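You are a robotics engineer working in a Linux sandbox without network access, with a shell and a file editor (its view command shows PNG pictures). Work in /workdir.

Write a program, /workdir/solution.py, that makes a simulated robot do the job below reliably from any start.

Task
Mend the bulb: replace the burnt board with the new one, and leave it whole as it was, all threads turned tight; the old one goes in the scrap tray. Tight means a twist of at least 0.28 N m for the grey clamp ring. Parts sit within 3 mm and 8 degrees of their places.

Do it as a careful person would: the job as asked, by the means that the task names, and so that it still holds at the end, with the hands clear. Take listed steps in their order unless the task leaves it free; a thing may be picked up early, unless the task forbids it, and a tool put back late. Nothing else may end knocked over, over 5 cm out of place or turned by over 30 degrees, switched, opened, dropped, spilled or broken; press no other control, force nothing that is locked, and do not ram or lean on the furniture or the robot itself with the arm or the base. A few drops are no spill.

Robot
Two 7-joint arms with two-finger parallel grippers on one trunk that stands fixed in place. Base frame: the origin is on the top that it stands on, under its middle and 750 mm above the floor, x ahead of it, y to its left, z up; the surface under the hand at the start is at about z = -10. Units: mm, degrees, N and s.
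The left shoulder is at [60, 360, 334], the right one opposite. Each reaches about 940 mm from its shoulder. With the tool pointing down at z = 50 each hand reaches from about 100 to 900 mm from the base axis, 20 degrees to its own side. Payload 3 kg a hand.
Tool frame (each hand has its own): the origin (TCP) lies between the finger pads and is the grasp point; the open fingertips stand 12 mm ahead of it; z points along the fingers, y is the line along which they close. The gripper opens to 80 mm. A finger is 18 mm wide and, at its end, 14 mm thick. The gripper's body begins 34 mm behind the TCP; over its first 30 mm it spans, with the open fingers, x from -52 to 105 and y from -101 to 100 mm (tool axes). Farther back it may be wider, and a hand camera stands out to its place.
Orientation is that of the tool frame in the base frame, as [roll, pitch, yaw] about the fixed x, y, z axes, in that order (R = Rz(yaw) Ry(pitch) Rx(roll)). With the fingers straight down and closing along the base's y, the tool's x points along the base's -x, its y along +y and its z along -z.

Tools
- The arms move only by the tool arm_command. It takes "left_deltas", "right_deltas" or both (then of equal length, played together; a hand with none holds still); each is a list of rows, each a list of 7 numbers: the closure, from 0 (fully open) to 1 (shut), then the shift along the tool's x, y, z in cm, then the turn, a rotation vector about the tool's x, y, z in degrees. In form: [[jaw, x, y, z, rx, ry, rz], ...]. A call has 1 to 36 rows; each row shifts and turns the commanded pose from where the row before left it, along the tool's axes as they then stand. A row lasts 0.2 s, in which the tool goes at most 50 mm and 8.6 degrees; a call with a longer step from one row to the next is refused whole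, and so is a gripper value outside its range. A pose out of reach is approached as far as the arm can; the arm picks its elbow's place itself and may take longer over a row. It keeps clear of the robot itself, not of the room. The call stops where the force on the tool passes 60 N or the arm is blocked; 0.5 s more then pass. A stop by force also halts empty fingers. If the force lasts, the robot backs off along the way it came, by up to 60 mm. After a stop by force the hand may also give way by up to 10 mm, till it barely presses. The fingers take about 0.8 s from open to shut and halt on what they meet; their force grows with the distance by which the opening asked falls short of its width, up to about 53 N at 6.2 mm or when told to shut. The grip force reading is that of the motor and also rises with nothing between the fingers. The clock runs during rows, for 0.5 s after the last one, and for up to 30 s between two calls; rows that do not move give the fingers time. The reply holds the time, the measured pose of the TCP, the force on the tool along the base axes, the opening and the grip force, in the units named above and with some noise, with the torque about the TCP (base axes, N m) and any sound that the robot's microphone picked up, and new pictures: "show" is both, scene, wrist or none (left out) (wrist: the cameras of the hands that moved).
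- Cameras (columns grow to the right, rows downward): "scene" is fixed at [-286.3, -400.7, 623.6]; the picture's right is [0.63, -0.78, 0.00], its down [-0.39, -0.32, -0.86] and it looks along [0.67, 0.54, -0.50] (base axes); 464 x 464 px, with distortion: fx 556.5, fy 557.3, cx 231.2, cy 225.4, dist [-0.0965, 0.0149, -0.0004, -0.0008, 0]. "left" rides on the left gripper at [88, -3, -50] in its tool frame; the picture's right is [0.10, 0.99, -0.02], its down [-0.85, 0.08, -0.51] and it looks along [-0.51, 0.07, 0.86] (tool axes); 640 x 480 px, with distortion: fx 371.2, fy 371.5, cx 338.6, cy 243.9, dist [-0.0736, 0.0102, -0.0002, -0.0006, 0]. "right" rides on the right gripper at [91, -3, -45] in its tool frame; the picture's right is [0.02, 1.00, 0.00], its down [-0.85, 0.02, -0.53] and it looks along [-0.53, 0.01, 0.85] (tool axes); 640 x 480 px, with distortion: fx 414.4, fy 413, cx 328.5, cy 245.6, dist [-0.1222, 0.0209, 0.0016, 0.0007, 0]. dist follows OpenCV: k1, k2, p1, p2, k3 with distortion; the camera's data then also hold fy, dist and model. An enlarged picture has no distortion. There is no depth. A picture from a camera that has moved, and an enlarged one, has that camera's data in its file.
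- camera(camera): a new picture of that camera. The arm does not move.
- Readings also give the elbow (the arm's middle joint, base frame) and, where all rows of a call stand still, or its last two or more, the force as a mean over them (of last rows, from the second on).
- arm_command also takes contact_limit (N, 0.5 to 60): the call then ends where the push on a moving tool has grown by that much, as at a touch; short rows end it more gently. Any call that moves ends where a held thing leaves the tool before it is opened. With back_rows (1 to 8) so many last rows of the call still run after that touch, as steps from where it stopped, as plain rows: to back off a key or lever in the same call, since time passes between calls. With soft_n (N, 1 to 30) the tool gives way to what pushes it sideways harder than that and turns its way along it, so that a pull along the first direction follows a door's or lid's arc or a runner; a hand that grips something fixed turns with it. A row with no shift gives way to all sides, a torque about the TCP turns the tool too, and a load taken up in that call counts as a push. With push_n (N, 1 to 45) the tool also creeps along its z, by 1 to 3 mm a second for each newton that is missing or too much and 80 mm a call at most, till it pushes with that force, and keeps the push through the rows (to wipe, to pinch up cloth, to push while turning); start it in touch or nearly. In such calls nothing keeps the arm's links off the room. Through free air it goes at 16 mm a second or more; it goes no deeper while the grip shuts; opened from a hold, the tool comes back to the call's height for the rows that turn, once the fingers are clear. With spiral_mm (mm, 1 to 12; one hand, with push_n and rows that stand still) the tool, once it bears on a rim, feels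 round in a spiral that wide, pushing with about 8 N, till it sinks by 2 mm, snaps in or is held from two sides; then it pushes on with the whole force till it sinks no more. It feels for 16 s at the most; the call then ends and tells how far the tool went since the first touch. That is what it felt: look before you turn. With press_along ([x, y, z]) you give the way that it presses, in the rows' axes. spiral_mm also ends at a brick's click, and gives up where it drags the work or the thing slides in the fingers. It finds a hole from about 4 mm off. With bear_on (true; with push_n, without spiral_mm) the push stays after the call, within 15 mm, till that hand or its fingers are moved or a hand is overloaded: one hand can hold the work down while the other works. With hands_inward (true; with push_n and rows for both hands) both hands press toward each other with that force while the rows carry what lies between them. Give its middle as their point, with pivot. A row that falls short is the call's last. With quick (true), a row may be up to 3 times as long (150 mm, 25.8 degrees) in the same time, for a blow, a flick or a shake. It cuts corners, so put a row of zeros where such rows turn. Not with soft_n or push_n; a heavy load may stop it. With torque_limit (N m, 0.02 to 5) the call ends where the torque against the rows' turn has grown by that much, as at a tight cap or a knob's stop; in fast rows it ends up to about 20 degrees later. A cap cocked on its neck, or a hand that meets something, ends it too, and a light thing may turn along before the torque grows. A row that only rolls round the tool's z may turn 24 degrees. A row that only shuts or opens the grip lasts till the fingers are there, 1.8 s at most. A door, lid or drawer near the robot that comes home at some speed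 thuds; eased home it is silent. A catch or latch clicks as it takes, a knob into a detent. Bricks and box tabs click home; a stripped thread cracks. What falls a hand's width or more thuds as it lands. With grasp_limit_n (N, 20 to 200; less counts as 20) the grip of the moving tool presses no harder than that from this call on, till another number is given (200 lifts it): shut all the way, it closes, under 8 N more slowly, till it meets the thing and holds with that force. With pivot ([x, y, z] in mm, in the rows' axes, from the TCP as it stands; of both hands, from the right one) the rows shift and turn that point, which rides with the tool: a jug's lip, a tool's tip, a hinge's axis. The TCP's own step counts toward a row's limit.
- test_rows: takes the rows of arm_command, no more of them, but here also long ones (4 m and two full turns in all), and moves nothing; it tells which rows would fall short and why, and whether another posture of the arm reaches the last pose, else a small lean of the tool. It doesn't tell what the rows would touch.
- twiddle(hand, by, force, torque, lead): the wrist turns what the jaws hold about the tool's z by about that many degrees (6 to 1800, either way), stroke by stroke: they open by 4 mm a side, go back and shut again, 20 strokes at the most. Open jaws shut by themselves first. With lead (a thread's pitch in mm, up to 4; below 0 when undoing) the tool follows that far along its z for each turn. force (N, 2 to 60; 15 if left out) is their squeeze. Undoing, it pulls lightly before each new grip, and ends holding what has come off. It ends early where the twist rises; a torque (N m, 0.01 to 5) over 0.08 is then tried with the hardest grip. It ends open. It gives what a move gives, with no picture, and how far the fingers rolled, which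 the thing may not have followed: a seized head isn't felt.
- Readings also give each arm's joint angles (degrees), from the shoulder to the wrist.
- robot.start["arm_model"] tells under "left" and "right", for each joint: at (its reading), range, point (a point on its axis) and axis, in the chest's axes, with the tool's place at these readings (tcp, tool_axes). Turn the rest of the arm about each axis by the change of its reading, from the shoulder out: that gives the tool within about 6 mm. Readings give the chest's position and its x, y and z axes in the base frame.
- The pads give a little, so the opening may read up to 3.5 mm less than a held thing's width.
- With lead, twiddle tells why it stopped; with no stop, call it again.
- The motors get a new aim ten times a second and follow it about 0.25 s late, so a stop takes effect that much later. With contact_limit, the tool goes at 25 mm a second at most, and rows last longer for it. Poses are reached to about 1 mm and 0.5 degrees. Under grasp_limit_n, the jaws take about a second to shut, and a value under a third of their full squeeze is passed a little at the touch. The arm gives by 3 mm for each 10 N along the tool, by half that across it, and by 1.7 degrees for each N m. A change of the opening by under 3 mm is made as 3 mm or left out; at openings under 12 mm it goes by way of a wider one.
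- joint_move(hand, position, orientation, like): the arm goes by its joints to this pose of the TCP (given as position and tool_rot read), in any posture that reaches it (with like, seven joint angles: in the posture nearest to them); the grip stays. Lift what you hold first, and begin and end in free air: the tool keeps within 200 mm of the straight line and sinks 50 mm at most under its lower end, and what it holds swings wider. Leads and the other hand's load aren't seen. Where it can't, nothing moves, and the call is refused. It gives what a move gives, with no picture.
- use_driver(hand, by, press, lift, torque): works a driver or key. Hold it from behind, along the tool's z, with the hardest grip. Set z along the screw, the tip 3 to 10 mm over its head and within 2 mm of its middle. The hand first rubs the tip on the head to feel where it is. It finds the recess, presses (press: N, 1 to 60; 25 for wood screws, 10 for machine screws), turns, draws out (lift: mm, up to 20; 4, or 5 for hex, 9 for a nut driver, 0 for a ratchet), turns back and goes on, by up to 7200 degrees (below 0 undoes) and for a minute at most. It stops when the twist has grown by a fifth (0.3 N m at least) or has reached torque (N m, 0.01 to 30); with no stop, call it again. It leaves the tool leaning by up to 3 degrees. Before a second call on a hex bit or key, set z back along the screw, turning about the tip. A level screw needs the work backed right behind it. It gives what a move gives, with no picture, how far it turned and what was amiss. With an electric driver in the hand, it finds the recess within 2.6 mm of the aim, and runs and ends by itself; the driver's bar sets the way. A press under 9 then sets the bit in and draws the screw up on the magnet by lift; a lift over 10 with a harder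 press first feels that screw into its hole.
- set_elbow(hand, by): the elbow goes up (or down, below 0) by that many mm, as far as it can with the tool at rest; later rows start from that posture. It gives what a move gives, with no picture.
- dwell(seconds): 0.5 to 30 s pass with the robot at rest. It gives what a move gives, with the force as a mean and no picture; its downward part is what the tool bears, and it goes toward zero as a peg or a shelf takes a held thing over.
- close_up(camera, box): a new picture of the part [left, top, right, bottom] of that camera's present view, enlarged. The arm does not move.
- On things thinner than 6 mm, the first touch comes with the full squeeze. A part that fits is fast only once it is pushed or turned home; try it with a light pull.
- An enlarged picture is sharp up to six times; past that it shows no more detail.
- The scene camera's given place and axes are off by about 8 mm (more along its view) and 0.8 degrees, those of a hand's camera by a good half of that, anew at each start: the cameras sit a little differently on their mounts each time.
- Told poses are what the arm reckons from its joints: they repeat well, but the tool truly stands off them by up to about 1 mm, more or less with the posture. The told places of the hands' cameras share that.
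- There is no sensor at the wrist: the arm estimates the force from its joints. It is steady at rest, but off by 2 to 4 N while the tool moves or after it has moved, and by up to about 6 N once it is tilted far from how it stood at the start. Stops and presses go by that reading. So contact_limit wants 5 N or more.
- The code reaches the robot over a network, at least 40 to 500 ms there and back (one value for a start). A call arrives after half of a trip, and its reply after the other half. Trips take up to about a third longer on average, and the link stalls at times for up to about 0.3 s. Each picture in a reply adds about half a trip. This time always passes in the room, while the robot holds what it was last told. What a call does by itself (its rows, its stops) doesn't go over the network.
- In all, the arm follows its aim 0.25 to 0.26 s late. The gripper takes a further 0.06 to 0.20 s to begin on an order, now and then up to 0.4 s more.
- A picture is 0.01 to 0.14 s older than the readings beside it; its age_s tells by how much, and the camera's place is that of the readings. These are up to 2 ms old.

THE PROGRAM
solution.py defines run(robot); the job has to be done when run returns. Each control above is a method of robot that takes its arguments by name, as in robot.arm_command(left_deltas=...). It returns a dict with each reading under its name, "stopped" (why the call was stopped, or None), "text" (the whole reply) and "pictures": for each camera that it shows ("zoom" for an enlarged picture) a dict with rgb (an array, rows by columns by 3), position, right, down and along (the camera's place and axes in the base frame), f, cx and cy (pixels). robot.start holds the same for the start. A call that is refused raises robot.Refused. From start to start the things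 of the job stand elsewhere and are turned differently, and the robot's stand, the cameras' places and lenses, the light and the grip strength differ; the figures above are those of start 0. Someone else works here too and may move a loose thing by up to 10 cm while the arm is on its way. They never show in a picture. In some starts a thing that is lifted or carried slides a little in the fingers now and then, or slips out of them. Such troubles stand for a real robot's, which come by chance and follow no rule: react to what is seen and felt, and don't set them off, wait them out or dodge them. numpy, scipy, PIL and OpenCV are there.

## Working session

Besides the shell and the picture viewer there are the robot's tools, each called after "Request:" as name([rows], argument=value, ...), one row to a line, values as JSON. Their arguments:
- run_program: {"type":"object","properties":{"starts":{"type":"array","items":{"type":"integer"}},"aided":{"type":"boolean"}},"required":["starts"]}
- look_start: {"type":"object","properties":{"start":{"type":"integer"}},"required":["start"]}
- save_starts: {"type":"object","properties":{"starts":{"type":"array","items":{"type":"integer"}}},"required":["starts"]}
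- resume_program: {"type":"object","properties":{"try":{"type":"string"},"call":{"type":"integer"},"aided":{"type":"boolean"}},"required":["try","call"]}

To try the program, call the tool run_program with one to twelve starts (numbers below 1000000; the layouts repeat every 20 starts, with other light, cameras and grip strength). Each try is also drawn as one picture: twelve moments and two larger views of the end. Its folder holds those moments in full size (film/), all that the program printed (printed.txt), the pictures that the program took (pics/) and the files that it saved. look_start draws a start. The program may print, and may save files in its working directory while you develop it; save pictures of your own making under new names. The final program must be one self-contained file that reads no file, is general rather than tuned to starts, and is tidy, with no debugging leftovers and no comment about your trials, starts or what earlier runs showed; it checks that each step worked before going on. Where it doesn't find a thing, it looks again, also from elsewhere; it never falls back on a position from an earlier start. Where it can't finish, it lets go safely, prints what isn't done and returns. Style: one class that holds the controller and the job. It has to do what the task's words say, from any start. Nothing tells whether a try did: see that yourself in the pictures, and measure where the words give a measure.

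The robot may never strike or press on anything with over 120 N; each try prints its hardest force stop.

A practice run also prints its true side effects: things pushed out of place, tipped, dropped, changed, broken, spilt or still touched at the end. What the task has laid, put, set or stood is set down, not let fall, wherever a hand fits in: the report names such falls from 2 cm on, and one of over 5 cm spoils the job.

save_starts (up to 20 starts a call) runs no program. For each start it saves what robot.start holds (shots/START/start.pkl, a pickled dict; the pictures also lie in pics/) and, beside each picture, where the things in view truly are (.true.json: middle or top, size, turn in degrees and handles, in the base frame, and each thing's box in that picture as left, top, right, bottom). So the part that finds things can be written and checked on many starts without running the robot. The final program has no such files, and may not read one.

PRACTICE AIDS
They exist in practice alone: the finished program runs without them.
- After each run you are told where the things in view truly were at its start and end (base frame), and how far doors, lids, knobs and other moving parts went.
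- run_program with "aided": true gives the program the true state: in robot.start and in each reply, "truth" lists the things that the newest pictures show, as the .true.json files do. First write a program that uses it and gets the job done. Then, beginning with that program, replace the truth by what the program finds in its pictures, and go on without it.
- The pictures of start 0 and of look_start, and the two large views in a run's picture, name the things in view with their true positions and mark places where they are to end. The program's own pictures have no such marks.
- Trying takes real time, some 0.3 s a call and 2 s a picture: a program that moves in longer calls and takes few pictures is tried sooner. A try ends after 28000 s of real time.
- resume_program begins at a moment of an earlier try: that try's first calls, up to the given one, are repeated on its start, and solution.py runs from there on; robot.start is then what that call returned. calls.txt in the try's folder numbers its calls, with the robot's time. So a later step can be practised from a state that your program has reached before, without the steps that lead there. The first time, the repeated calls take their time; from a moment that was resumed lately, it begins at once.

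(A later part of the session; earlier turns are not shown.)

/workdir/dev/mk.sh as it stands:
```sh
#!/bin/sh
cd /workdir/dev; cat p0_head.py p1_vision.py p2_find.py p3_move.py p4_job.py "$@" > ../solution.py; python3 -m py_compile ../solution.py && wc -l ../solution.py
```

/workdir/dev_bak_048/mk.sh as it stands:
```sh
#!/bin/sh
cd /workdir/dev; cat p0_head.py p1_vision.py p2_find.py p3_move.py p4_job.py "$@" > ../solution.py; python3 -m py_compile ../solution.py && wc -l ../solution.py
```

```bash
cd /workdir/dev; cat wrap.py
```

```text
# ---- development wrapper
import pickle as _pk, time as _tm, contextlib as _cl, traceback as _tb, sys as _sys
np.set_printoptions(precision=1, suppress=True, linewidth=200)
_FAULTS=[('remove_dome',8),('remove_ring',15),('scrap_old_board',25),('fit_new_board',20),('fit_new_board',-22),('fit_ring',-45),('fit_dome',-40),('scrap_old_board',70),('remove_dome',60),('fit_new_board',-4)]
class _Spy:
    def __init__(s, robot): s.r=robot; s.start=robot.start; s.Refused=robot.Refused; s.T={}; s.n=0; s.m=None; k=int(__import__('re').findall(r'start(\d+)',__import__('os').getcwd()+'start0')[0]); s.fault=_FAULTS[(k-1000)//20%10] if 1000<=k<2000 else None; s.upd(robot.start)
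    def upd(s, r):
        for t in r.get('truth') or []:
            if 'centre' in t: s.T[t['name']]=t
    def __getattr__(s, name):
        def call(**kw):
            if name=='arm_command' and s.fault and s.m.held is not None and s.m.step==s.fault[0] and s.m.lifted is not None:
                rows=kw['right_deltas']; T=hand_frame(s.m.aim)
                for j,row in enumerate(rows):
                    n=int(norm(row[1:4])*2)+1
                    for i in range(1,n+1):
                        part=[row[0]]+[x*i/n for x in row[1:]]; P=T@frame(np.multiply(part[1:4],10),part[4:])
                        d=norm(P[:2,3]-s.m.lifted[:2]) if s.fault[1]>=0 else -norm(P[:2,3]-s.m.bulb[:2,3])
                        if s.fault[1]==70: d=80-norm(P[:2,3]-s.m.tray[:2,3])
                        if d>=s.fault[1]:
                            s.fault=None; print('FAULT at',P[:3,3]); call(right_deltas=rows[:j]+[part]); call(right_deltas=[[max(1-(s.m.held_width+14)/80,0),0,0,0,0,0,0]])
                            return dict(call(right_deltas=[[1,0,0,0,0,0,0]]),stopped='the held thing left the tool')
                    T=P
            try: r=getattr(s.r,name)(**kw)
            except s.Refused as x: s.n+=1; print('REFUSED',name,x); raise
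            s.n+=1; s.upd(r); h=s.m.hand
            if name=='arm_command':
                known=('clock','left_','right_','chest','pictures','right joints','left joints')
                print(f"   #{s.n} t{r['clock']} n{len(kw[h+'_deltas'])}",r[h+'_position'],r[h+'_tool_rot'],'F',r[h+'_contact_force'],'Mz',r[h+'_moment'][2],'w',r[h+'_grip_width'],r[h+'_grip_force'],'q',[int(a) for a in r[h+'_joint angles']],*[k[:7]+str(v) for k,v in kw.items() if 'delt' not in k],*[t[:170] for t in r['text'].split('\n') if not t.startswith(known)])
            elif name in('set_elbow','joint_move'): print(f'   #{s.n}',name,kw.get('by'),s.m.reply[kw['hand']+'_elbow'],'->',r[kw['hand']+'_elbow'],r[kw['hand']+'_position'],r[kw['hand']+'_grip_width'],r[kw['hand']+'_grip_force'],'q',[int(a) for a in r[kw['hand']+'_joint angles']],r['clock']-s.m.reply['clock'],r['stopped'])
            elif name=='test_rows' and 'every row' not in r['text']: print(f'   #{s.n} test',r['text'][:200].replace('\n',' '))
            return r
        return call
def _pl(P): return None if P is None else f'{P[:3,3]} ax{np.degrees(P[:3,2])} yaw{heading(P[:3,0]):.1f}'
class Dev(BulbMender):
    k=0; lifted=None; step=None
    def lift_off(s,part):
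        s.lifted=None; BulbMender.lift_off(s,part); s.lifted=s.aim[:3].copy()
    def true(s,part):
        for k,t in s.robot.T.items():
            if part.name in k: return f"TRUE {t['centre'][:2]} {t['foot_top_z']} tilt{t['tilt']} yaw{t['yaw']}"
        return ''
    def make_view(s,p,pose,width):
        s.k+=1; f=_sys._getframe(2); tag=f.f_code.co_name
        if tag=='look_around': tag=f.f_back.f_code.co_name
        q=dict(p,truth=dict(s.robot.T),pose=pose,width=width,call=s.robot.n,state={k:getattr(s,k) for k in('mount','table','size','bulb','seat','tray','tray_half','leaflet','leaflet_half','plate','white','table_tone','in_hand')},held=s.held and s.held.name,places={x.name:x.place for x in(s.dome,s.ring,s.old,s.new) if x})
        _pk.dump(q,open(f"{s.k:03d}_{tag}{'' if 'dist' in p else '_z'}.pkl",'wb')); return BulbMender.make_view(s,p,pose,width)
    def attempt(s,step):
        s.step=step.__name__; print('STEP',step.__name__,'call',s.robot.n); r=BulbMender.attempt(s,step)
        if step.__name__ in('survey','measure_ring','measure_pins') and r: print('BULB',_pl(s.bulb),'size %.3f table %.1f'%(s.size,s.table),'seat',_pl(s.seat),'mount',s.mount[:3,3],s.true(s.dome) if step.__name__=='survey' else '')
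        return r
    def confirm(s,part):
        b=part.place; r=BulbMender.confirm(s,part); print('CONFIRM',s.k,part.name,_pl(part.place),'was',b[:3,3],'sup %.2f'%s.sup,s.true(part)); return r
    def fit(s,*a,**k):
        r=BulbMender.fit(s,*a,**k); s.sup=max(r[2],s.sup if getattr(s,'supk',0)==s.k else 0); s.supk=s.k; return r
    def inspect_held(s):
        b=s.in_hand; r=BulbMender.inspect_held(s); print('HELD',s.k,s.held.name,r,_pl(s.in_hand),'was',_pl(b),'world',_pl(hand_frame(s.measured())@s.in_hand),'sup %.2f'%s.sup,s.true(s.held)); return r
    def recognise(s,part,views,c,*h):
        r=BulbMender.recognise(s,part,views,c,*h); print('NEAR' if h else 'far','RECOGNISE',s.k,part.name,c,_pl(r[0]),'q %.2f'%r[1],s.true(part)); return r
    def approach(s,poses,merits,lift=0):
        t=_tm.time(); n=np.isfinite(merits).sum()
        try: p=BulbMender.approach(s,poses,merits,lift)
        except RuntimeError: print('APPROACH failed',n,'of',len(poses),_sys._getframe(1).f_code.co_name); raise
        print('APPROACH',_sys._getframe(1).f_code.co_name,p,f'{n}/{len(poses)} clear %.0f slack %.0f'%(s.clearance(s.aim[None],s.width())[0],s.slack(p[None])[0])); return p
    def search_route(s,ends,margin):
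        t=_tm.process_time(); r=BulbMender.search_route(s,ends,margin); print('SEARCH',ends[0],ends[1],margin,r and len(r),'%.1fs'%(_tm.process_time()-t)); return r
    def lower(s,pose):
        r=BulbMender.lower(s,pose); print('LOWER %.1f'%r); return r
    def tighten_ring(s,*a):
        r=BulbMender.tighten_ring(s,*a); print('TWIST %.2f'%r); return r
def run(robot):
    t=_tm.time()
    with open('log.txt','w',buffering=1) as f, _cl.redirect_stdout(f):
        spy=_Spy(robot); spy.m=Dev(spy)
        try: spy.m.mend()
        except Exception: print('CRASH',_tb.format_exc()[-900:].replace('\n','|'))
    L=[l[:900 if l.startswith('CRASH') else 110].strip() for l in open('log.txt') if l.startswith(('Mishap','Not done','The bulb','CRASH','While'))]
    L=[l[:50] if l.startswith('Not') else 'OK' if l.startswith('The bulb') else l.replace('Mishap: ','') for l in L]; L=[l+(' x%d'%L.count(l))*(L.count(l)>1) for l in dict.fromkeys(L)]
    print(' / '.join(L[:5]+L[5:][-1:]),'real %d s'%(_tm.time()-t),__import__('resource').getrusage(0).ru_maxrss//1024,'MB'); open('cwd.txt','w').write(__import__('os').getcwd())
```

```bash
cd /workdir/dev; sed -n 86,97p p1_vision.py; ./mk.sh wrap.py; df -h /workdir | tail -1; du -sh ../runs
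```

```text
            shaded = (abs(cyan - 0.02) < 0.08) & (abs(yellow - 0.04) < 0.14) & (green < 0.75) & ~faded
            blue = (cyan - yellow > 0.2) & (yellow < -0.07)
            brown = (cyan < -0.1) & (cyan + yellow > -0.15) & (level < 0.1)
            view.masks = {
                "table": ndimage.binary_erosion(table, iterations=4), "blue": blue, "white": white,
                "red": (cyan < -0.55) & (cyan + yellow < -0.3),
                "grey": ndimage.binary_closing(grey & (abs(yellow + 0.12) < 0.11) & (level < 0.3), iterations=3),
                "milky": ndimage.binary_propagation(white, mask=white | shaded),
                "new": ndimage.binary_closing(white | blue, iterations=6),
                "burnt": ndimage.binary_closing(brown | grey & (level < -0.5), iterations=6)}
        return view.masks

1634 ../solution.py
/dev/vda        252G   15G   67G  18% /
13G	../runs
```

Request:
run_program(starts=[104,102,105,108,109,117,119,120,121,122,123,124], aided=true)

```text
start 104: the program ran to its end; ended at 656 s after 327 calls; force stops 0; side effects: none; picture: runs/053_start104/film.png
truly, at the start (base frame, mm): new board middle [135.0, 184.0, 10.0], turned 162.0 degrees; white bulb dome middle [214.0, 138.0, 106.0], turned -93.0 degrees; scrap tray top [158.0, -46.0, 3.0], turned -131.0 degrees; leaflet middle [432.0, 144.0, 135.0], turned -80.0 degrees; frosted plastic cup middle [358.0, 568.0, 62.0], turned 117.0 degrees; copper armature middle [213.0, 504.0, 53.0], turned -25.0 degrees
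truly, at the end (base frame, mm): white bulb dome middle [214.0, 138.0, 106.0], turned -94.0 degrees; burnt board middle [158.0, -45.0, 14.0], turned 26.0 degrees; scrap tray top [158.0, -46.0, 3.0], turned -131.0 degrees; leaflet middle [432.0, 144.0, 135.0], turned -80.0 degrees; scrap tray middle [158.0, -46.0, 12.0], turned -131.0 degrees
OK real 1007 s 396 MB

start 102: the program ran to its end; ended at 546 s after 324 calls; force stops 0; side effects: none; picture: runs/053_start102/film.png
truly, at the start (base frame, mm): new board middle [279.0, -21.0, 9.0], turned 95.0 degrees; white bulb dome middle [373.0, 116.0, 104.0], turned -88.0 degrees; scrap tray top [359.0, -54.0, 3.0], turned 91.0 degrees; leaflet middle [545.0, 39.0, 124.0], turned -92.0 degrees; scrap tray middle [359.0, -54.0, 11.0], turned 91.0 degrees
truly, at the end (base frame, mm): white bulb dome middle [373.0, 116.0, 104.0], turned -86.0 degrees; burnt board middle [360.0, -52.0, 13.0], turned -117.0 degrees; scrap tray top [359.0, -54.0, 3.0], turned 91.0 degrees; leaflet middle [545.0, 39.0, 124.0], turned -92.0 degrees; scrap tray middle [359.0, -54.0, 11.0], turned 91.0 degrees
OK real 970 s 395 MB

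start 105: the program ran to its end; ended at 515 s after 299 calls; force stops 0; side effects: none; picture: runs/053_start105/film.png
truly, at the start (base frame, mm): new board middle [271.0, -130.0, 7.0], turned -104.0 degrees; white bulb dome middle [314.0, 74.0, 99.0], turned -86.0 degrees; scrap tray top [387.0, -35.0, 1.0], turned 45.0 degrees; leaflet middle [581.0, 108.0, 125.0], turned -86.0 degrees
truly, at the end (base frame, mm): white bulb dome middle [314.0, 74.0, 99.0], turned -86.0 degrees; burnt board middle [388.0, -36.0, 11.0], turned -86.0 degrees; scrap tray top [387.0, -35.0, 1.0], turned 45.0 degrees; scrap tray middle [387.0, -35.0, 9.0], turned 45.0 degrees; leaflet middle [581.0, 108.0, 125.0], turned -86.0 degrees
OK real 903 s 396 MB

start 108: the program ran to its end; ended at 638 s after 307 calls; force stops 0; side effects: none; picture: runs/053_start108/film.png
truly, at the start (base frame, mm): new board middle [275.0, 36.0, 7.0], turned 122.0 degrees; white bulb dome middle [327.0, 232.0, 108.0], turned -87.0 degrees; scrap tray top [407.0, 61.0, 0.0], turned -86.0 degrees; frosted plastic cup middle [234.0, 422.0, 59.0], turned 71.0 degrees; leaflet middle [577.0, 221.0, 135.0], turned -88.0 degrees; scrap tray middle [407.0, 61.0, 8.0], turned -86.0 degrees
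truly, at the end (base frame, mm): white bulb dome middle [327.0, 232.0, 108.0], turned -88.0 degrees; burnt board middle [408.0, 61.0, 11.0], turned -87.0 degrees; scrap tray top [407.0, 61.0, 0.0], turned -86.0 degrees; scrap tray middle [407.0, 61.0, 8.0], turned -86.0 degrees; leaflet middle [577.0, 221.0, 135.0], turned -88.0 degrees
OK real 1052 s 397 MB

start 109: the program ran to its end; ended at 566 s after 330 calls; force stops 0; side effects: none; picture: runs/053_start109/film.png
truly, at the start (base frame, mm): new board middle [342.0, -104.0, 3.0], turned 141.0 degrees; white bulb dome middle [323.0, 33.0, 101.0], turned -95.0 degrees; scrap tray top [314.0, -274.0, -4.0], turned -88.0 degrees; leaflet middle [554.0, 119.0, 121.0], turned -83.0 degrees; spray bottle middle [571.0, -379.0, 127.0], turned -40.0 degrees
truly, at the end (base frame, mm): white bulb dome middle [323.0, 33.0, 101.0], turned -96.0 degrees; burnt board middle [321.0, -271.0, 7.0], turned -96.0 degrees; scrap tray top [314.0, -274.0, -4.0], turned -88.0 degrees; leaflet middle [554.0, 119.0, 121.0], turned -83.0 degrees
OK real 908 s 405 MB

start 117: the program ran to its end; ended at 610 s after 308 calls; force stops 0; side effects: none; picture: runs/053_start117/film.png
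truly, at the start (base frame, mm): new board middle [267.0, 104.0, 9.0], turned 14.0 degrees; white bulb dome middle [331.0, 192.0, 99.0], turned -95.0 degrees; scrap tray top [330.0, -80.0, 4.0], turned -106.0 degrees; leaflet middle [562.0, 241.0, 139.0], turned -102.0 degrees; copper armature middle [369.0, 347.0, 50.0], turned -100.0 degrees; spray bottle middle [417.0, 648.0, 134.0], turned 136.0 degrees; frosted plastic cup middle [515.0, -262.0, 62.0], turned -45.0 degrees; scrap tray middle [330.0, -80.0, 12.0], turned -106.0 degrees
truly, at the end (base frame, mm): white bulb dome middle [331.0, 192.0, 99.0], turned -94.0 degrees; burnt board middle [331.0, -79.0, 14.0], turned -105.0 degrees; scrap tray top [330.0, -80.0, 4.0], turned -106.0 degrees; scrap tray middle [330.0, -80.0, 12.0], turned -106.0 degrees; leaflet middle [562.0, 241.0, 139.0], turned -102.0 degrees; frosted plastic cup middle [515.0, -262.0, 62.0], turned -45.0 degrees
OK real 1029 s 395 MB

start 119: the program ran to its end; ended at 573 s after 350 calls; force stops 0; side effects: none; picture: runs/053_start119/film.png
truly, at the start (base frame, mm): new board middle [204.0, -117.0, 4.0], turned -104.0 degrees; white bulb dome middle [326.0, 74.0, 100.0], turned -86.0 degrees; scrap tray top [394.0, -65.0, -3.0], turned -75.0 degrees; leaflet middle [575.0, 142.0, 135.0], turned -85.0 degrees; spray bottle middle [629.0, -252.0, 128.0], turned 35.0 degrees
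truly, at the end (base frame, mm): white bulb dome middle [326.0, 74.0, 100.0], turned -85.0 degrees; burnt board middle [394.0, -64.0, 8.0], turned -85.0 degrees; scrap tray top [394.0, -65.0, -3.0], turned -75.0 degrees; scrap tray middle [394.0, -65.0, 5.0], turned -75.0 degrees; leaflet middle [575.0, 142.0, 135.0], turned -85.0 degrees
OK real 968 s 397 MB

start 120: the program ran to its end; ended at 669 s after 330 calls; force stops 0; side effects: none; picture: runs/053_start120/film.png
truly, at the start (base frame, mm): new board middle [219.0, -33.0, 1.0], turned -15.0 degrees; white bulb dome middle [348.0, 76.0, 99.0], turned -89.0 degrees; scrap tray top [368.0, -128.0, -6.0], turned -81.0 degrees; leaflet middle [561.0, 184.0, 123.0], turned -98.0 degrees
truly, at the end (base frame, mm): white bulb dome middle [348.0, 76.0, 99.0], turned -89.0 degrees; burnt board middle [368.0, -128.0, 5.0], turned -84.0 degrees; scrap tray top [368.0, -128.0, -6.0], turned -81.0 degrees; leaflet middle [561.0, 184.0, 123.0], turned -98.0 degrees; scrap tray middle [368.0, -128.0, 3.0], turned -81.0 degrees
OK real 1102 s 398 MB

start 121: the program ran to its end; ended at 520 s after 317 calls; force stops 0; side effects: none; picture: runs/053_start121/film.png
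truly, at the start (base frame, mm): new board middle [156.0, 207.0, 7.0], turned 146.0 degrees; white bulb dome middle [281.0, 245.0, 101.0], turned -86.0 degrees; scrap tray top [285.0, -19.0, 1.0], turned 67.0 degrees; leaflet middle [465.0, 175.0, 131.0], turned -89.0 degrees; frosted plastic cup middle [429.0, 591.0, 59.0], turned -133.0 degrees; copper armature middle [570.0, -179.0, 53.0], turned 89.0 degrees; scrap tray middle [285.0, -19.0, 9.0], turned 67.0 degrees
truly, at the end (base frame, mm): white bulb dome middle [281.0, 245.0, 101.0], turned -88.0 degrees; burnt board middle [285.0, -18.0, 11.0], turned -109.0 degrees; scrap tray top [285.0, -19.0, 1.0], turned 67.0 degrees; leaflet middle [465.0, 175.0, 131.0], turned -89.0 degrees; scrap tray middle [285.0, -19.0, 9.0], turned 67.0 degrees; copper armature middle [570.0, -179.0, 53.0], turned 89.0 degrees
OK real 1005 s 398 MB

start 122: the program ran to its end; ended at 561 s after 350 calls; force stops 0; side effects: none; picture: runs/053_start122/film.png
truly, at the start (base frame, mm): new board middle [279.0, -21.0, 9.0], turned 95.0 degrees; white bulb dome middle [373.0, 116.0, 104.0], turned -88.0 degrees; scrap tray top [359.0, -54.0, 3.0], turned 91.0 degrees; leaflet middle [545.0, 39.0, 124.0], turned -92.0 degrees; scrap tray middle [359.0, -54.0, 11.0], turned 91.0 degrees
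truly, at the end (base frame, mm): white bulb dome middle [373.0, 116.0, 104.0], turned -87.0 degrees; burnt board middle [361.0, -56.0, 13.0], turned -83.0 degrees; scrap tray top [359.0, -54.0, 3.0], turned 91.0 degrees; leaflet middle [545.0, 39.0, 124.0], turned -92.0 degrees; scrap tray middle [359.0, -54.0, 11.0], turned 91.0 degrees
OK real 1041 s 396 MB

start 123: the program ran to its end; ended at 494 s after 300 calls; force stops 0; side effects: none; picture: runs/053_start123/film.png
truly, at the start (base frame, mm): new board middle [363.0, -131.0, 8.0], turned 66.0 degrees; white bulb dome middle [342.0, 142.0, 97.0], turned -96.0 degrees; scrap tray top [355.0, -24.0, 2.0], turned -93.0 degrees; leaflet middle [615.0, 197.0, 131.0], turned -99.0 degrees; frosted plastic cup middle [365.0, 347.0, 61.0], turned -80.0 degrees
truly, at the end (base frame, mm): white bulb dome middle [342.0, 142.0, 97.0], turned -95.0 degrees; burnt board middle [355.0, -22.0, 12.0], turned -95.0 degrees; scrap tray top [355.0, -24.0, 2.0], turned -93.0 degrees; scrap tray middle [355.0, -24.0, 10.0], turned -93.0 degrees; leaflet middle [615.0, 197.0, 131.0], turned -99.0 degrees; frosted plastic cup middle [365.0, 347.0, 61.0], turned -80.0 degrees
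OK real 905 s 396 MB

start 124: the program ran to its end; ended at 561 s after 306 calls; force stops 0; side effects: none; picture: runs/053_start124/film.png
truly, at the start (base frame, mm): new board middle [135.0, 184.0, 10.0], turned 162.0 degrees; white bulb dome middle [214.0, 138.0, 106.0], turned -93.0 degrees; scrap tray top [158.0, -46.0, 3.0], turned -131.0 degrees; leaflet middle [432.0, 144.0, 135.0], turned -80.0 degrees; copper armature middle [214.0, 504.0, 53.0], turned -25.0 degrees
truly, at the end (base frame, mm): white bulb dome middle [214.0, 138.0, 106.0], turned -93.0 degrees; burnt board middle [158.0, -45.0, 14.0], turned 26.0 degrees; scrap tray top [158.0, -46.0, 3.0], turned -131.0 degrees; leaflet middle [432.0, 144.0, 135.0], turned -80.0 degrees; scrap tray middle [158.0, -46.0, 12.0], turned -131.0 degrees
OK real 1033 s 398 MB
```

Request:
run_program(starts=[125,126,127,128,129,130,131,132,133,134,135,137], aided=true)

```text
start 125: the program ran to its end; ended at 567 s after 309 calls; force stops 0; side effects: none; picture: runs/054_start125/film.png
truly, at the start (base frame, mm): new board middle [271.0, -130.0, 7.0], turned -104.0 degrees; white bulb dome middle [314.0, 74.0, 99.0], turned -86.0 degrees; scrap tray top [387.0, -35.0, 1.0], turned 45.0 degrees; leaflet middle [581.0, 108.0, 125.0], turned -86.0 degrees
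truly, at the end (base frame, mm): white bulb dome middle [314.0, 74.0, 99.0], turned -86.0 degrees; burnt board middle [387.0, -34.0, 11.0], turned -86.0 degrees; scrap tray top [387.0, -35.0, 1.0], turned 45.0 degrees; scrap tray middle [387.0, -35.0, 9.0], turned 45.0 degrees; leaflet middle [581.0, 108.0, 125.0], turned -86.0 degrees
OK real 749 s 398 MB

start 126: the program ran to its end; ended at 523 s after 308 calls; force stops 0; side effects: none; picture: runs/054_start126/film.png
truly, at the start (base frame, mm): new board middle [263.0, 64.0, 7.0], turned -37.0 degrees; white bulb dome middle [374.0, 157.0, 108.0], turned -96.0 degrees; scrap tray top [313.0, -56.0, 0.0], turned -99.0 degrees; leaflet middle [632.0, 117.0, 139.0], turned -95.0 degrees; copper armature middle [266.0, 287.0, 48.0], turned 71.0 degrees; scrap tray middle [313.0, -56.0, 8.0], turned -99.0 degrees
truly, at the end (base frame, mm): white bulb dome middle [374.0, 157.0, 108.0], turned -97.0 degrees; burnt board middle [313.0, -57.0, 11.0], turned -98.0 degrees; scrap tray top [313.0, -56.0, 0.0], turned -99.0 degrees; scrap tray middle [313.0, -56.0, 8.0], turned -99.0 degrees; leaflet middle [632.0, 117.0, 139.0], turned -95.0 degrees; copper armature middle [266.0, 287.0, 48.0], turned 71.0 degrees
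OK real 783 s 395 MB

start 127: the program ran to its end; ended at 559 s after 315 calls; force stops 0; side effects: none; picture: runs/054_start127/film.png
truly, at the start (base frame, mm): new board middle [194.0, 64.0, 3.0], turned -90.0 degrees; white bulb dome middle [364.0, 65.0, 104.0], turned -91.0 degrees; scrap tray top [294.0, -99.0, -4.0], turned -43.0 degrees; leaflet middle [627.0, -32.0, 115.0], turned -88.0 degrees; copper armature middle [459.0, -156.0, 43.0], turned 138.0 degrees
truly, at the end (base frame, mm): white bulb dome middle [364.0, 65.0, 104.0], turned -92.0 degrees; burnt board middle [294.0, -98.0, 8.0], turned -82.0 degrees; scrap tray top [294.0, -99.0, -4.0], turned -43.0 degrees; scrap tray middle [294.0, -99.0, 5.0], turned -43.0 degrees; copper armature middle [459.0, -156.0, 43.0], turned 138.0 degrees; leaflet middle [627.0, -32.0, 115.0], turned -88.0 degrees
OK real 734 s 402 MB

start 128: the program ran to its end; ended at 490 s after 304 calls; force stops 0; side effects: none; picture: runs/054_start128/film.png
truly, at the start (base frame, mm): new board middle [275.0, 36.0, 7.0], turned 122.0 degrees; white bulb dome middle [327.0, 232.0, 108.0], turned -87.0 degrees; scrap tray top [407.0, 61.0, 0.0], turned -86.0 degrees; leaflet middle [577.0, 221.0, 135.0], turned -88.0 degrees; spray bottle middle [505.0, 591.0, 131.0], turned -71.0 degrees; scrap tray middle [407.0, 61.0, 8.0], turned -86.0 degrees
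truly, at the end (base frame, mm): new board middle [328.0, 233.0, 100.0], turned 93.0 degrees; white bulb dome middle [327.0, 232.0, 108.0], turned -89.0 degrees; burnt board middle [405.0, 62.0, 11.0], turned -88.0 degrees; scrap tray top [407.0, 61.0, 0.0], turned -86.0 degrees; scrap tray middle [407.0, 61.0, 8.0], turned -86.0 degrees; leaflet middle [577.0, 221.0, 135.0], turned -88.0 degrees
OK real 757 s 398 MB

start 129: the program ran to its end; ended at 474 s after 308 calls; force stops 0; side effects: none; picture: runs/054_start129/film.png
truly, at the start (base frame, mm): new board middle [342.0, -104.0, 3.0], turned 141.0 degrees; white bulb dome middle [323.0, 32.0, 101.0], turned -95.0 degrees; scrap tray top [313.0, -275.0, -4.0], turned -88.0 degrees; leaflet middle [554.0, 118.0, 121.0], turned -83.0 degrees; spray bottle middle [571.0, -379.0, 127.0], turned -40.0 degrees; scrap tray middle [313.0, -275.0, 3.0], turned -88.0 degrees
truly, at the end (base frame, mm): white bulb dome middle [323.0, 32.0, 101.0], turned -95.0 degrees; burnt board middle [319.0, -272.0, 7.0], turned -96.0 degrees; scrap tray top [313.0, -275.0, -4.0], turned -88.0 degrees; leaflet middle [554.0, 118.0, 121.0], turned -83.0 degrees
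OK real 691 s 396 MB

start 130: the program ran to its end; ended at 461 s after 274 calls; force stops 0; side effects: none; picture: runs/054_start130/film.png
truly, at the start (base frame, mm): new board middle [307.0, 162.0, 11.0], turned -83.0 degrees; white bulb dome middle [342.0, 273.0, 112.0], turned -84.0 degrees; scrap tray top [370.0, -30.0, 3.0], turned -70.0 degrees; spray bottle middle [539.0, 60.0, 134.0], turned 14.0 degrees; leaflet middle [519.0, 391.0, 123.0], turned -74.0 degrees; scrap tray middle [370.0, -30.0, 12.0], turned -70.0 degrees
truly, at the end (base frame, mm): white bulb dome middle [342.0, 273.0, 112.0], turned -84.0 degrees; burnt board middle [371.0, -29.0, 15.0], turned -87.0 degrees; scrap tray top [370.0, -30.0, 3.0], turned -70.0 degrees; spray bottle middle [539.0, 60.0, 134.0], turned 14.0 degrees; scrap tray middle [370.0, -30.0, 12.0], turned -70.0 degrees; frosted plastic cup middle [513.0, -218.0, 62.0], turned -19.0 degrees
OK real 732 s 397 MB

start 131: the program ran to its end; ended at 594 s after 331 calls; force stops 0; side effects: none; picture: runs/054_start131/film.png
truly, at the start (base frame, mm): new board middle [358.0, -70.0, 3.0], turned 74.0 degrees; white bulb dome middle [292.0, 78.0, 96.0], turned -87.0 degrees; scrap tray top [182.0, -15.0, -3.0], turned -130.0 degrees; frosted plastic cup middle [549.0, -348.0, 56.0], turned 170.0 degrees; leaflet middle [568.0, -22.0, 124.0], turned -85.0 degrees; spray bottle middle [351.0, -362.0, 128.0], turned -100.0 degrees
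truly, at the end (base frame, mm): white bulb dome middle [292.0, 78.0, 96.0], turned 17.0 degrees; burnt board middle [181.0, -14.0, 7.0], turned 13.0 degrees; leaflet middle [568.0, -22.0, 124.0], turned -85.0 degrees; scrap tray middle [183.0, -15.0, 5.0], turned -130.0 degrees
OK real 846 s 397 MB

start 132: the program ran to its end; ended at 472 s after 274 calls; force stops 0; side effects: none; picture: runs/054_start132/film.png
truly, at the start (base frame, mm): new board middle [215.0, 12.0, 7.0], turned 19.0 degrees; white bulb dome middle [201.0, 126.0, 96.0], turned -85.0 degrees; scrap tray top [168.0, -100.0, 1.0], turned 43.0 degrees; leaflet middle [415.0, 111.0, 121.0], turned -91.0 degrees
truly, at the end (base frame, mm): white bulb dome middle [201.0, 126.0, 96.0], turned -84.0 degrees; burnt board middle [168.0, -93.0, 11.0], turned -15.0 degrees; scrap tray top [168.0, -100.0, 1.0], turned 43.0 degrees; leaflet middle [415.0, 111.0, 121.0], turned -91.0 degrees; scrap tray middle [168.0, -100.0, 8.0], turned 43.0 degrees
OK real 725 s 398 MB

start 133: the program ran to its end; ended at 567 s after 326 calls; force stops 0; side effects: none; picture: runs/054_start133/film.png
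truly, at the start (base frame, mm): new board middle [136.0, 31.0, 8.0], turned 91.0 degrees; white bulb dome middle [279.0, 129.0, 100.0], turned -88.0 degrees; scrap tray top [290.0, -54.0, 2.0], turned 162.0 degrees; leaflet middle [446.0, 241.0, 121.0], turned -88.0 degrees; scrap tray middle [290.0, -54.0, 11.0], turned 162.0 degrees
truly, at the end (base frame, mm): white bulb dome middle [279.0, 129.0, 100.0], turned -90.0 degrees; burnt board middle [292.0, -54.0, 12.0], turned -58.0 degrees; scrap tray top [291.0, -54.0, 2.0], turned 162.0 degrees; scrap tray middle [291.0, -54.0, 11.0], turned 162.0 degrees; leaflet middle [446.0, 241.0, 121.0], turned -88.0 degrees
OK real 825 s 399 MB

start 134: the program ran to its end; ended at 596 s after 312 calls; force stops 0; side effects: none; picture: runs/054_start134/film.png
truly, at the start (base frame, mm): new board middle [257.0, -37.0, 2.0], turned 28.0 degrees; white bulb dome middle [234.0, 158.0, 93.0], turned -92.0 degrees; scrap tray top [121.0, -10.0, -4.0], turned -166.0 degrees; leaflet middle [485.0, 121.0, 118.0], turned -89.0 degrees
truly, at the end (base frame, mm): white bulb dome middle [234.0, 158.0, 93.0], turned -92.0 degrees; burnt board middle [122.0, -10.0, 6.0], turned 17.0 degrees; scrap tray top [121.0, -10.0, -4.0], turned -166.0 degrees; leaflet middle [485.0, 121.0, 118.0], turned -89.0 degrees; scrap tray middle [121.0, -10.0, 4.0], turned -166.0 degrees
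OK real 828 s 397 MB

start 135: the program ran to its end; ended at 587 s after 320 calls; force stops 0; side effects: none; picture: runs/054_start135/film.png
truly, at the start (base frame, mm): new board middle [185.0, 50.0, 2.0], turned -121.0 degrees; white bulb dome middle [314.0, 143.0, 102.0], turned -86.0 degrees; scrap tray top [405.0, 21.0, -6.0], turned -96.0 degrees; spray bottle middle [588.0, -208.0, 125.0], turned 151.0 degrees; copper armature middle [358.0, 289.0, 46.0], turned 149.0 degrees; leaflet middle [575.0, 181.0, 124.0], turned -87.0 degrees; scrap tray middle [405.0, 21.0, 2.0], turned -96.0 degrees
truly, at the end (base frame, mm): white bulb dome middle [314.0, 143.0, 102.0], turned -144.0 degrees; burnt board middle [405.0, 23.0, 5.0], turned -86.0 degrees; scrap tray top [405.0, 21.0, -6.0], turned -96.0 degrees; scrap tray middle [405.0, 21.0, 2.0], turned -96.0 degrees; leaflet middle [575.0, 181.0, 124.0], turned -87.0 degrees; copper armature middle [358.0, 289.0, 46.0], turned 149.0 degrees; spray bottle middle [588.0, -208.0, 125.0], turned 151.0 degrees
the arm did not get there: stopped in row 4 (right hand): the held thing left the tool; the commanded / While letting go: the dome slipped out of the fingers / OK real 852 s 397 MB

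start 137: the program ran to its end; ended at 575 s after 304 calls; force stops 0; side effects: none; picture: runs/054_start137/film.png
truly, at the start (base frame, mm): new board middle [267.0, 104.0, 9.0], turned 14.0 degrees; white bulb dome middle [331.0, 192.0, 99.0], turned -95.0 degrees; scrap tray top [330.0, -80.0, 4.0], turned -106.0 degrees; leaflet middle [562.0, 241.0, 139.0], turned -102.0 degrees; spray bottle middle [418.0, 648.0, 134.0], turned 136.0 degrees; copper armature middle [369.0, 347.0, 50.0], turned -100.0 degrees; frosted plastic cup middle [515.0, -262.0, 62.0], turned -45.0 degrees; scrap tray middle [330.0, -80.0, 12.0], turned -106.0 degrees
truly, at the end (base frame, mm): white bulb dome middle [331.0, 192.0, 99.0], turned -92.0 degrees; burnt board middle [332.0, -81.0, 14.0], turned -156.0 degrees; scrap tray top [331.0, -79.0, 4.0], turned -106.0 degrees; scrap tray middle [331.0, -79.0, 12.0], turned -106.0 degrees; leaflet middle [562.0, 241.0, 139.0], turned -102.0 degrees; frosted plastic cup middle [515.0, -262.0, 62.0], turned -45.0 degrees; copper armature middle [369.0, 347.0, 50.0], turned -100.0 degrees
OK real 772 s 397 MB
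```

```bash
cd /workdir/dev; grep "dome\|set_on_bulb\|APPROACH park\|APPROACH pick" ../runs/054_start131/log.txt | cut -c1-220; echo; awk '/STEP fit_dome/,0' ../runs/054_start135/log.txt | grep -v "test \|SEARCH\|far REC" | cut -c1-200 | head -5; grep -n -B6 -A6 "While letting" ../runs/054_start135/log.txt | cut -c1-260
```

```text
STEP remove_dome call 58
APPROACH pick_up [291.8  77.7  99.4  10.    0.    0. ] 447/931 clear 57 slack 38
CONFIRM 18 dome [291.9  77.4  72.4] ax[ 0.3  0.1 57.3] yaw-0.0 was [291.8  77.7  73.3] sup 0.96 TRUE [292.0, 78.0] [72.0, 119.0] tilt0 yaw-87.0
APPROACH park [159.8 139.9  19.9 210.   -0.4   0. ] 921/7055 clear 27 slack 29
CONFIRM 19 dome [158.5 139.   -7.1] ax[ 0.1  0.1 57.3] yaw-160.1 was [159.1 139.6  -6.7] sup 1.00 TRUE [159.0, 140.0] [-7.0, 39.0] tilt0 yaw113.0
APPROACH park [400.  140.    8.1   0.   -0.1   0. ] 812/7412 clear 29 slack 34
APPROACH pick_up [291.8  77.3  98.5  60.    0.    0. ] 447/931 clear 65 slack 49
APPROACH pick_up [357.8 -70.   13.5 140.    0.    0. ] 320/931 clear 64 slack 21
APPROACH pick_up [400.1 140.8   8.3   0.    0.    0. ] 68/931 clear 28 slack 34
APPROACH set_on_bulb [291.4  77.7  90.2 130.   -0.3   0. ] 25/49 clear 25 slack 47
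STEP fit_dome call 269
APPROACH pick_up [158.5 139.   19.1 210.    0.    0. ] 189/931 clear 24 slack 29
CONFIRM 39 dome None was [158.5 139.   -7.1] sup 0.00 TRUE [178.0, 196.0] [-7.0, 39.0] tilt0 yaw115.0
far RECOGNISE 42 dome [175.  195.   18.3] [177.4 195.2  -7.2] ax[-0.  -0.  57.3] yaw-0.0 q 1.00 TRUE [178.0, 196.0] [-7.0, 39.0] tilt0 yaw115.0
far RECOGNISE 42 dome [345.   90.   18.3] [356.2  52.5  20.7] ax[-11.3  55.6   7.9] yaw9.4 q 0.35 TRUE [178.0, 196.0] [-7.0, 39.0] tilt0 yaw115.0
far RECOGNISE 42 dome [285.   80.   98.3] [292.7  76.3  86.4] ax[ -3.1   2.7 -57.1] yaw0.1 q 0.41 TRUE [178.0, 196.0] [-7.0, 39.0] tilt0 yaw115.0
far RECOGNISE 42 dome [285.   15.   18.3] [294.5  15.2   8. ] ax[-7.3 -6.4 56.5] yaw-0.5 q 0.12 TRUE [178.0, 196.0] [-7.0, 39.0] tilt0 yaw115.0
far RECOGNISE 42 dome [445.  150.   18.3] [445.  150.   18.3] ax[ 0.   0.  57.3] yaw0.0 q 0.00 TRUE [178.0, 196.0] [-7.0, 39.0] tilt0 yaw115.0
far RECOGNISE 42 dome [445.   95.   18.3] [445.   95.   18.3] ax[ 0.   0.  57.3] yaw0.0 q 0.00 TRUE [178.0, 196.0] [-7.0, 39.0] tilt0 yaw115.0
far RECOGNISE 42 dome [ 65.  505.   18.3] [ 65.  505.   18.3] ax[ 0.   0.  57.3] yaw0.0 q 0.00 TRUE [178.0, 196.0] [-7.0, 39.0] tilt0 yaw115.0
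far RECOGNISE 42 dome [291.8  77.3  92.2] [291.   78.1  44.7] ax[ 0.9 -1.8 57.3] yaw0.0 q 0.52 TRUE [178.0, 196.0] [-7.0, 39.0] tilt0 yaw115.0
far RECOGNISE 42 dome [181.3 -14.2   8.3] [131.7 -11.3  22.3] ax[ 54.  -12.7  14.4] yaw27.2 q 0.07 TRUE [178.0, 196.0] [-7.0, 39.0] tilt0 yaw115.0
NEAR RECOGNISE 45 dome [177.4 195.2  15.4] [177.7 195.1  -7. ] ax[ 0.1  0.1 57.3] yaw-0.0 q 1.00 TRUE [178.0, 196.0] [-7.0, 39.0] tilt0 yaw115.0
APPROACH pick_up [177.7 195.2  19.1 110.    0.    0. ] 242/931 clear 49 slack 46
CONFIRM 46 dome [177.5 195.1  -7.3] ax[ 0.1  0.1 57.3] yaw-160.1 was [177.7 195.1  -7. ] sup 1.00 TRUE [178.0, 196.0] [-7.0, 39.0] tilt0 yaw115.0
APPROACH set_on_bulb [291.7  77.2  99.2  10.   -0.    0. ] 25/49 clear 24 slack 38
HELD 47 dome True [-0.1  0.4 25.7] ax[ -0.   -0.  -57.3] yaw90.3 was [-0.1  0.  26. ] ax[ -0.   -0.  -57.3] yaw90.3 world [292.3  77.5 114.4] ax[ 0.  -0.  57.3] yaw99.9 sup 1.00 TRUE [292.0, 77.0] [115.0, 161.0] tilt0 ya
CONFIRM 48 dome [292.7  77.9  73.2] ax[ 0.1  0.1 57.3] yaw99.5 was [292.4  77.8  73.2] sup 1.00 TRUE [293.0, 78.0] [74.0, 120.0] tilt0 yaw17.0
APPROACH press_dome [291.8  77.3 129.6  10.    0.    0. ] 25/49 clear 33 slack 38
CONFIRM 49 dome [292.   77.6  72.3] ax[ 0.5  0.1 57.3] yaw99.5 was [292.7  77.9  73.2] sup 0.98 TRUE [292.0, 78.0] [72.0, 119.0] tilt0 yaw17.0

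STEP fit_dome call 289
   #290 t537.1 n1 [312.7, 142.6, 126.8] [-180.0, -0.2, -18.0] F [-0.7, -0.5, -0.9] Mz -0.1 w 79.8 0.1 q [43, 21, 19, 124, -12, 35, -90] grasp_l200 head pan, tilt: [11.7, 66.1]
   #292 t539.5 n7 [282.8, -40.6, 127.0] [179.9, -0.2, 0.4] F [0.4, 0.1, -0.7] Mz 0.06 w 79.8 0.2 q [31, -2, 24, 158, 1, 23, -126] head pan, tilt: [11.7, 66.1]
   #293 t543.0 n14 [282.7, -40.6, 64.6] [179.9, -0.2, 0.4] F [0.0, 1.1, -0.3] Mz 0.07 w 79.8 0.1 q [33, 11, 17, 156, -17, 12, -112] contact14 head pan, tilt: [11.7, 66.1]
APPROACH pick_up [280.5 -40.1  19.7 180.    0.    0. ] 335/931 clear 58 slack 18
51-   #63 t124.7 n1 [313.3, 143.2, 106.2] [-179.8, -0.1, -169.9] F [-0.5, 0.3, 0.1] Mz 0.07 w 60.5 37.1 q [55, 23, 7, 124, -5, 32, 56] grasp_l45 head pan, tilt: [11.7, 66.1]
52-   #64 t127.2 n9 [313.5, 143.8, 121.8] [-179.8, -0.1, -169.9] F [-1.0, -1.7, -1.2] Mz 0.07 w 60.5 36.7 q [55, 21, 7, 124, -4, 34, 56] head pan, tilt: [11.7, 66.1] heard: pop
53-   #65 t128.7 n4 [312.9, 143.1, 147.7] [-179.8, -0.1, -169.9] F [-0.6, 1.0, 0.2] Mz 0.03 w 45.9 0.0 q [55, 18, 8, 124, -4, 37, 56] head pan, tilt: [11.7, 66.1] stopped in row 4 (right hand): the held thing left the tool; the commanded pose is now the measur
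54-Mishap: the arm did not get there: stopped in row 4 (right hand): the held thing left the tool; the commanded pose is now the measured one
55-   #67 t134.9 n25 [279.7, -39.4, 167.8] [180.0, 0.1, -0.1] F [0.4, 0.6, -0.6] Mz 0.08 w 0.0 0.3 q [43, -9, 12, 157, 4, 31, -127] head pan, tilt: [11.7, 66.1]
56-APPROACH failed 884 of 6545 park
57:While letting go: the dome slipped out of the fingers
58-   #68 t136.0 n1 [279.9, -40.0, 167.8] [179.9, 0.1, -0.2] F [0.2, -0.1, -0.1] Mz 0.09 w 16.0 0.0 q [43, -9, 12, 157, 4, 31, -127] grasp_l200 head pan, tilt: [11.7, 66.1]
59-   #69 t137.7 n5 [279.8, -40.2, 200.3] [180.0, 0.1, -0.2] F [-1.0, 0.9, 0.3] Mz 0.05 w 16.0 0.1 q [44, -14, 11, 156, 5, 37, -127] head pan, tilt: [11.7, 66.1]
60-   #71 t139.5 n4 [308.3, -51.8, 218.2] [180.0, 0.1, -0.2] F [-0.6, 0.5, -0.2] Mz -0.02 w 16.0 0.1 q [42, -16, 9, 154, 3, 41, -131] head pan, tilt: [11.7, 66.1]
61-APPROACH look_around [308.4 -51.2 218.  180.    0.    0. ] 166/400 clear 87 slack 31
62-   #74 t145.3 n23 [249.5, -38.7, 218.2] [179.9, 0.1, -160.0] F [0.7, -0.4, -1.0] Mz 0.02 w 16.0 0.0 q [24, -24, 38, 158, 21, 43, 23] head pan, tilt: [11.7, 66.1]
63-   #75 set_elbow 11.551688276237883 [-27.2, -342.8, 648.0] -> [-1.2, -359.0, 655.0] [249.6, -38.7, 218.0] 16.0 0.0 q [35, -21, 25, 158, 13, 42, 29] 1.299999999999983 None
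```

```bash
cd /workdir/dev; grep -h -A2 "n[0-9]* .*held thing left" ../runs/*/log.txt | grep "^   #" | sed 's/.*\(n[0-9]* \).* w \([0-9.]* [0-9.]*\) q \[[^]]*\]/\1 w \2/' | cut -c1-110 | head -40; grep -l "head pan" ../runs/*/log.txt | wc -l;  grep -l "head pan" ../runs/*/log.txt | sed 's/.*start//; s/.log.txt//' | awk '{print $1%20}' | sort -n | uniq -c
```

```text
n4  w 16.8 0.0 stopped in row 4 (right hand): the held thing left the tool; the commanded pose is now the meas
n1  w 33.0 0.0 grasp_l200
n19  w 0.0 49.0 stopped in row 15 (right hand): the held thing left the tool; the commanded pose is now the me
n4  w 28.2 0.1 stopped in row 4 (right hand): the held thing left the tool; the commanded pose is now the meas
n1  w 44.2 0.0 grasp_l200
n8  w 0.1 0.1 contact9 stopped in row 5 (right hand): the held thing left the tool; the commanded pose is now 
n1  w 16.1 0.0 grasp_l200
n7  w 0.0 32.7 stopped in row 6 (right hand): the held thing left the tool; the commanded pose is now the meas
n4  w 32.3 0.1 stopped in row 4 (right hand): the held thing left the tool; the commanded pose is now the meas
n1  w 48.3 0.0 grasp_l200
n4  w 45.9 0.0 head pan, tilt: [11.7, 66.1] stopped in row 4 (right hand): the held thing left the tool; the c
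n25  w 0.0 0.3 head pan, tilt: [11.7, 66.1]
12
      3 2
      1 4
      3 5
      1 12
      1 13
      1 15
      1 16
      1 18
```

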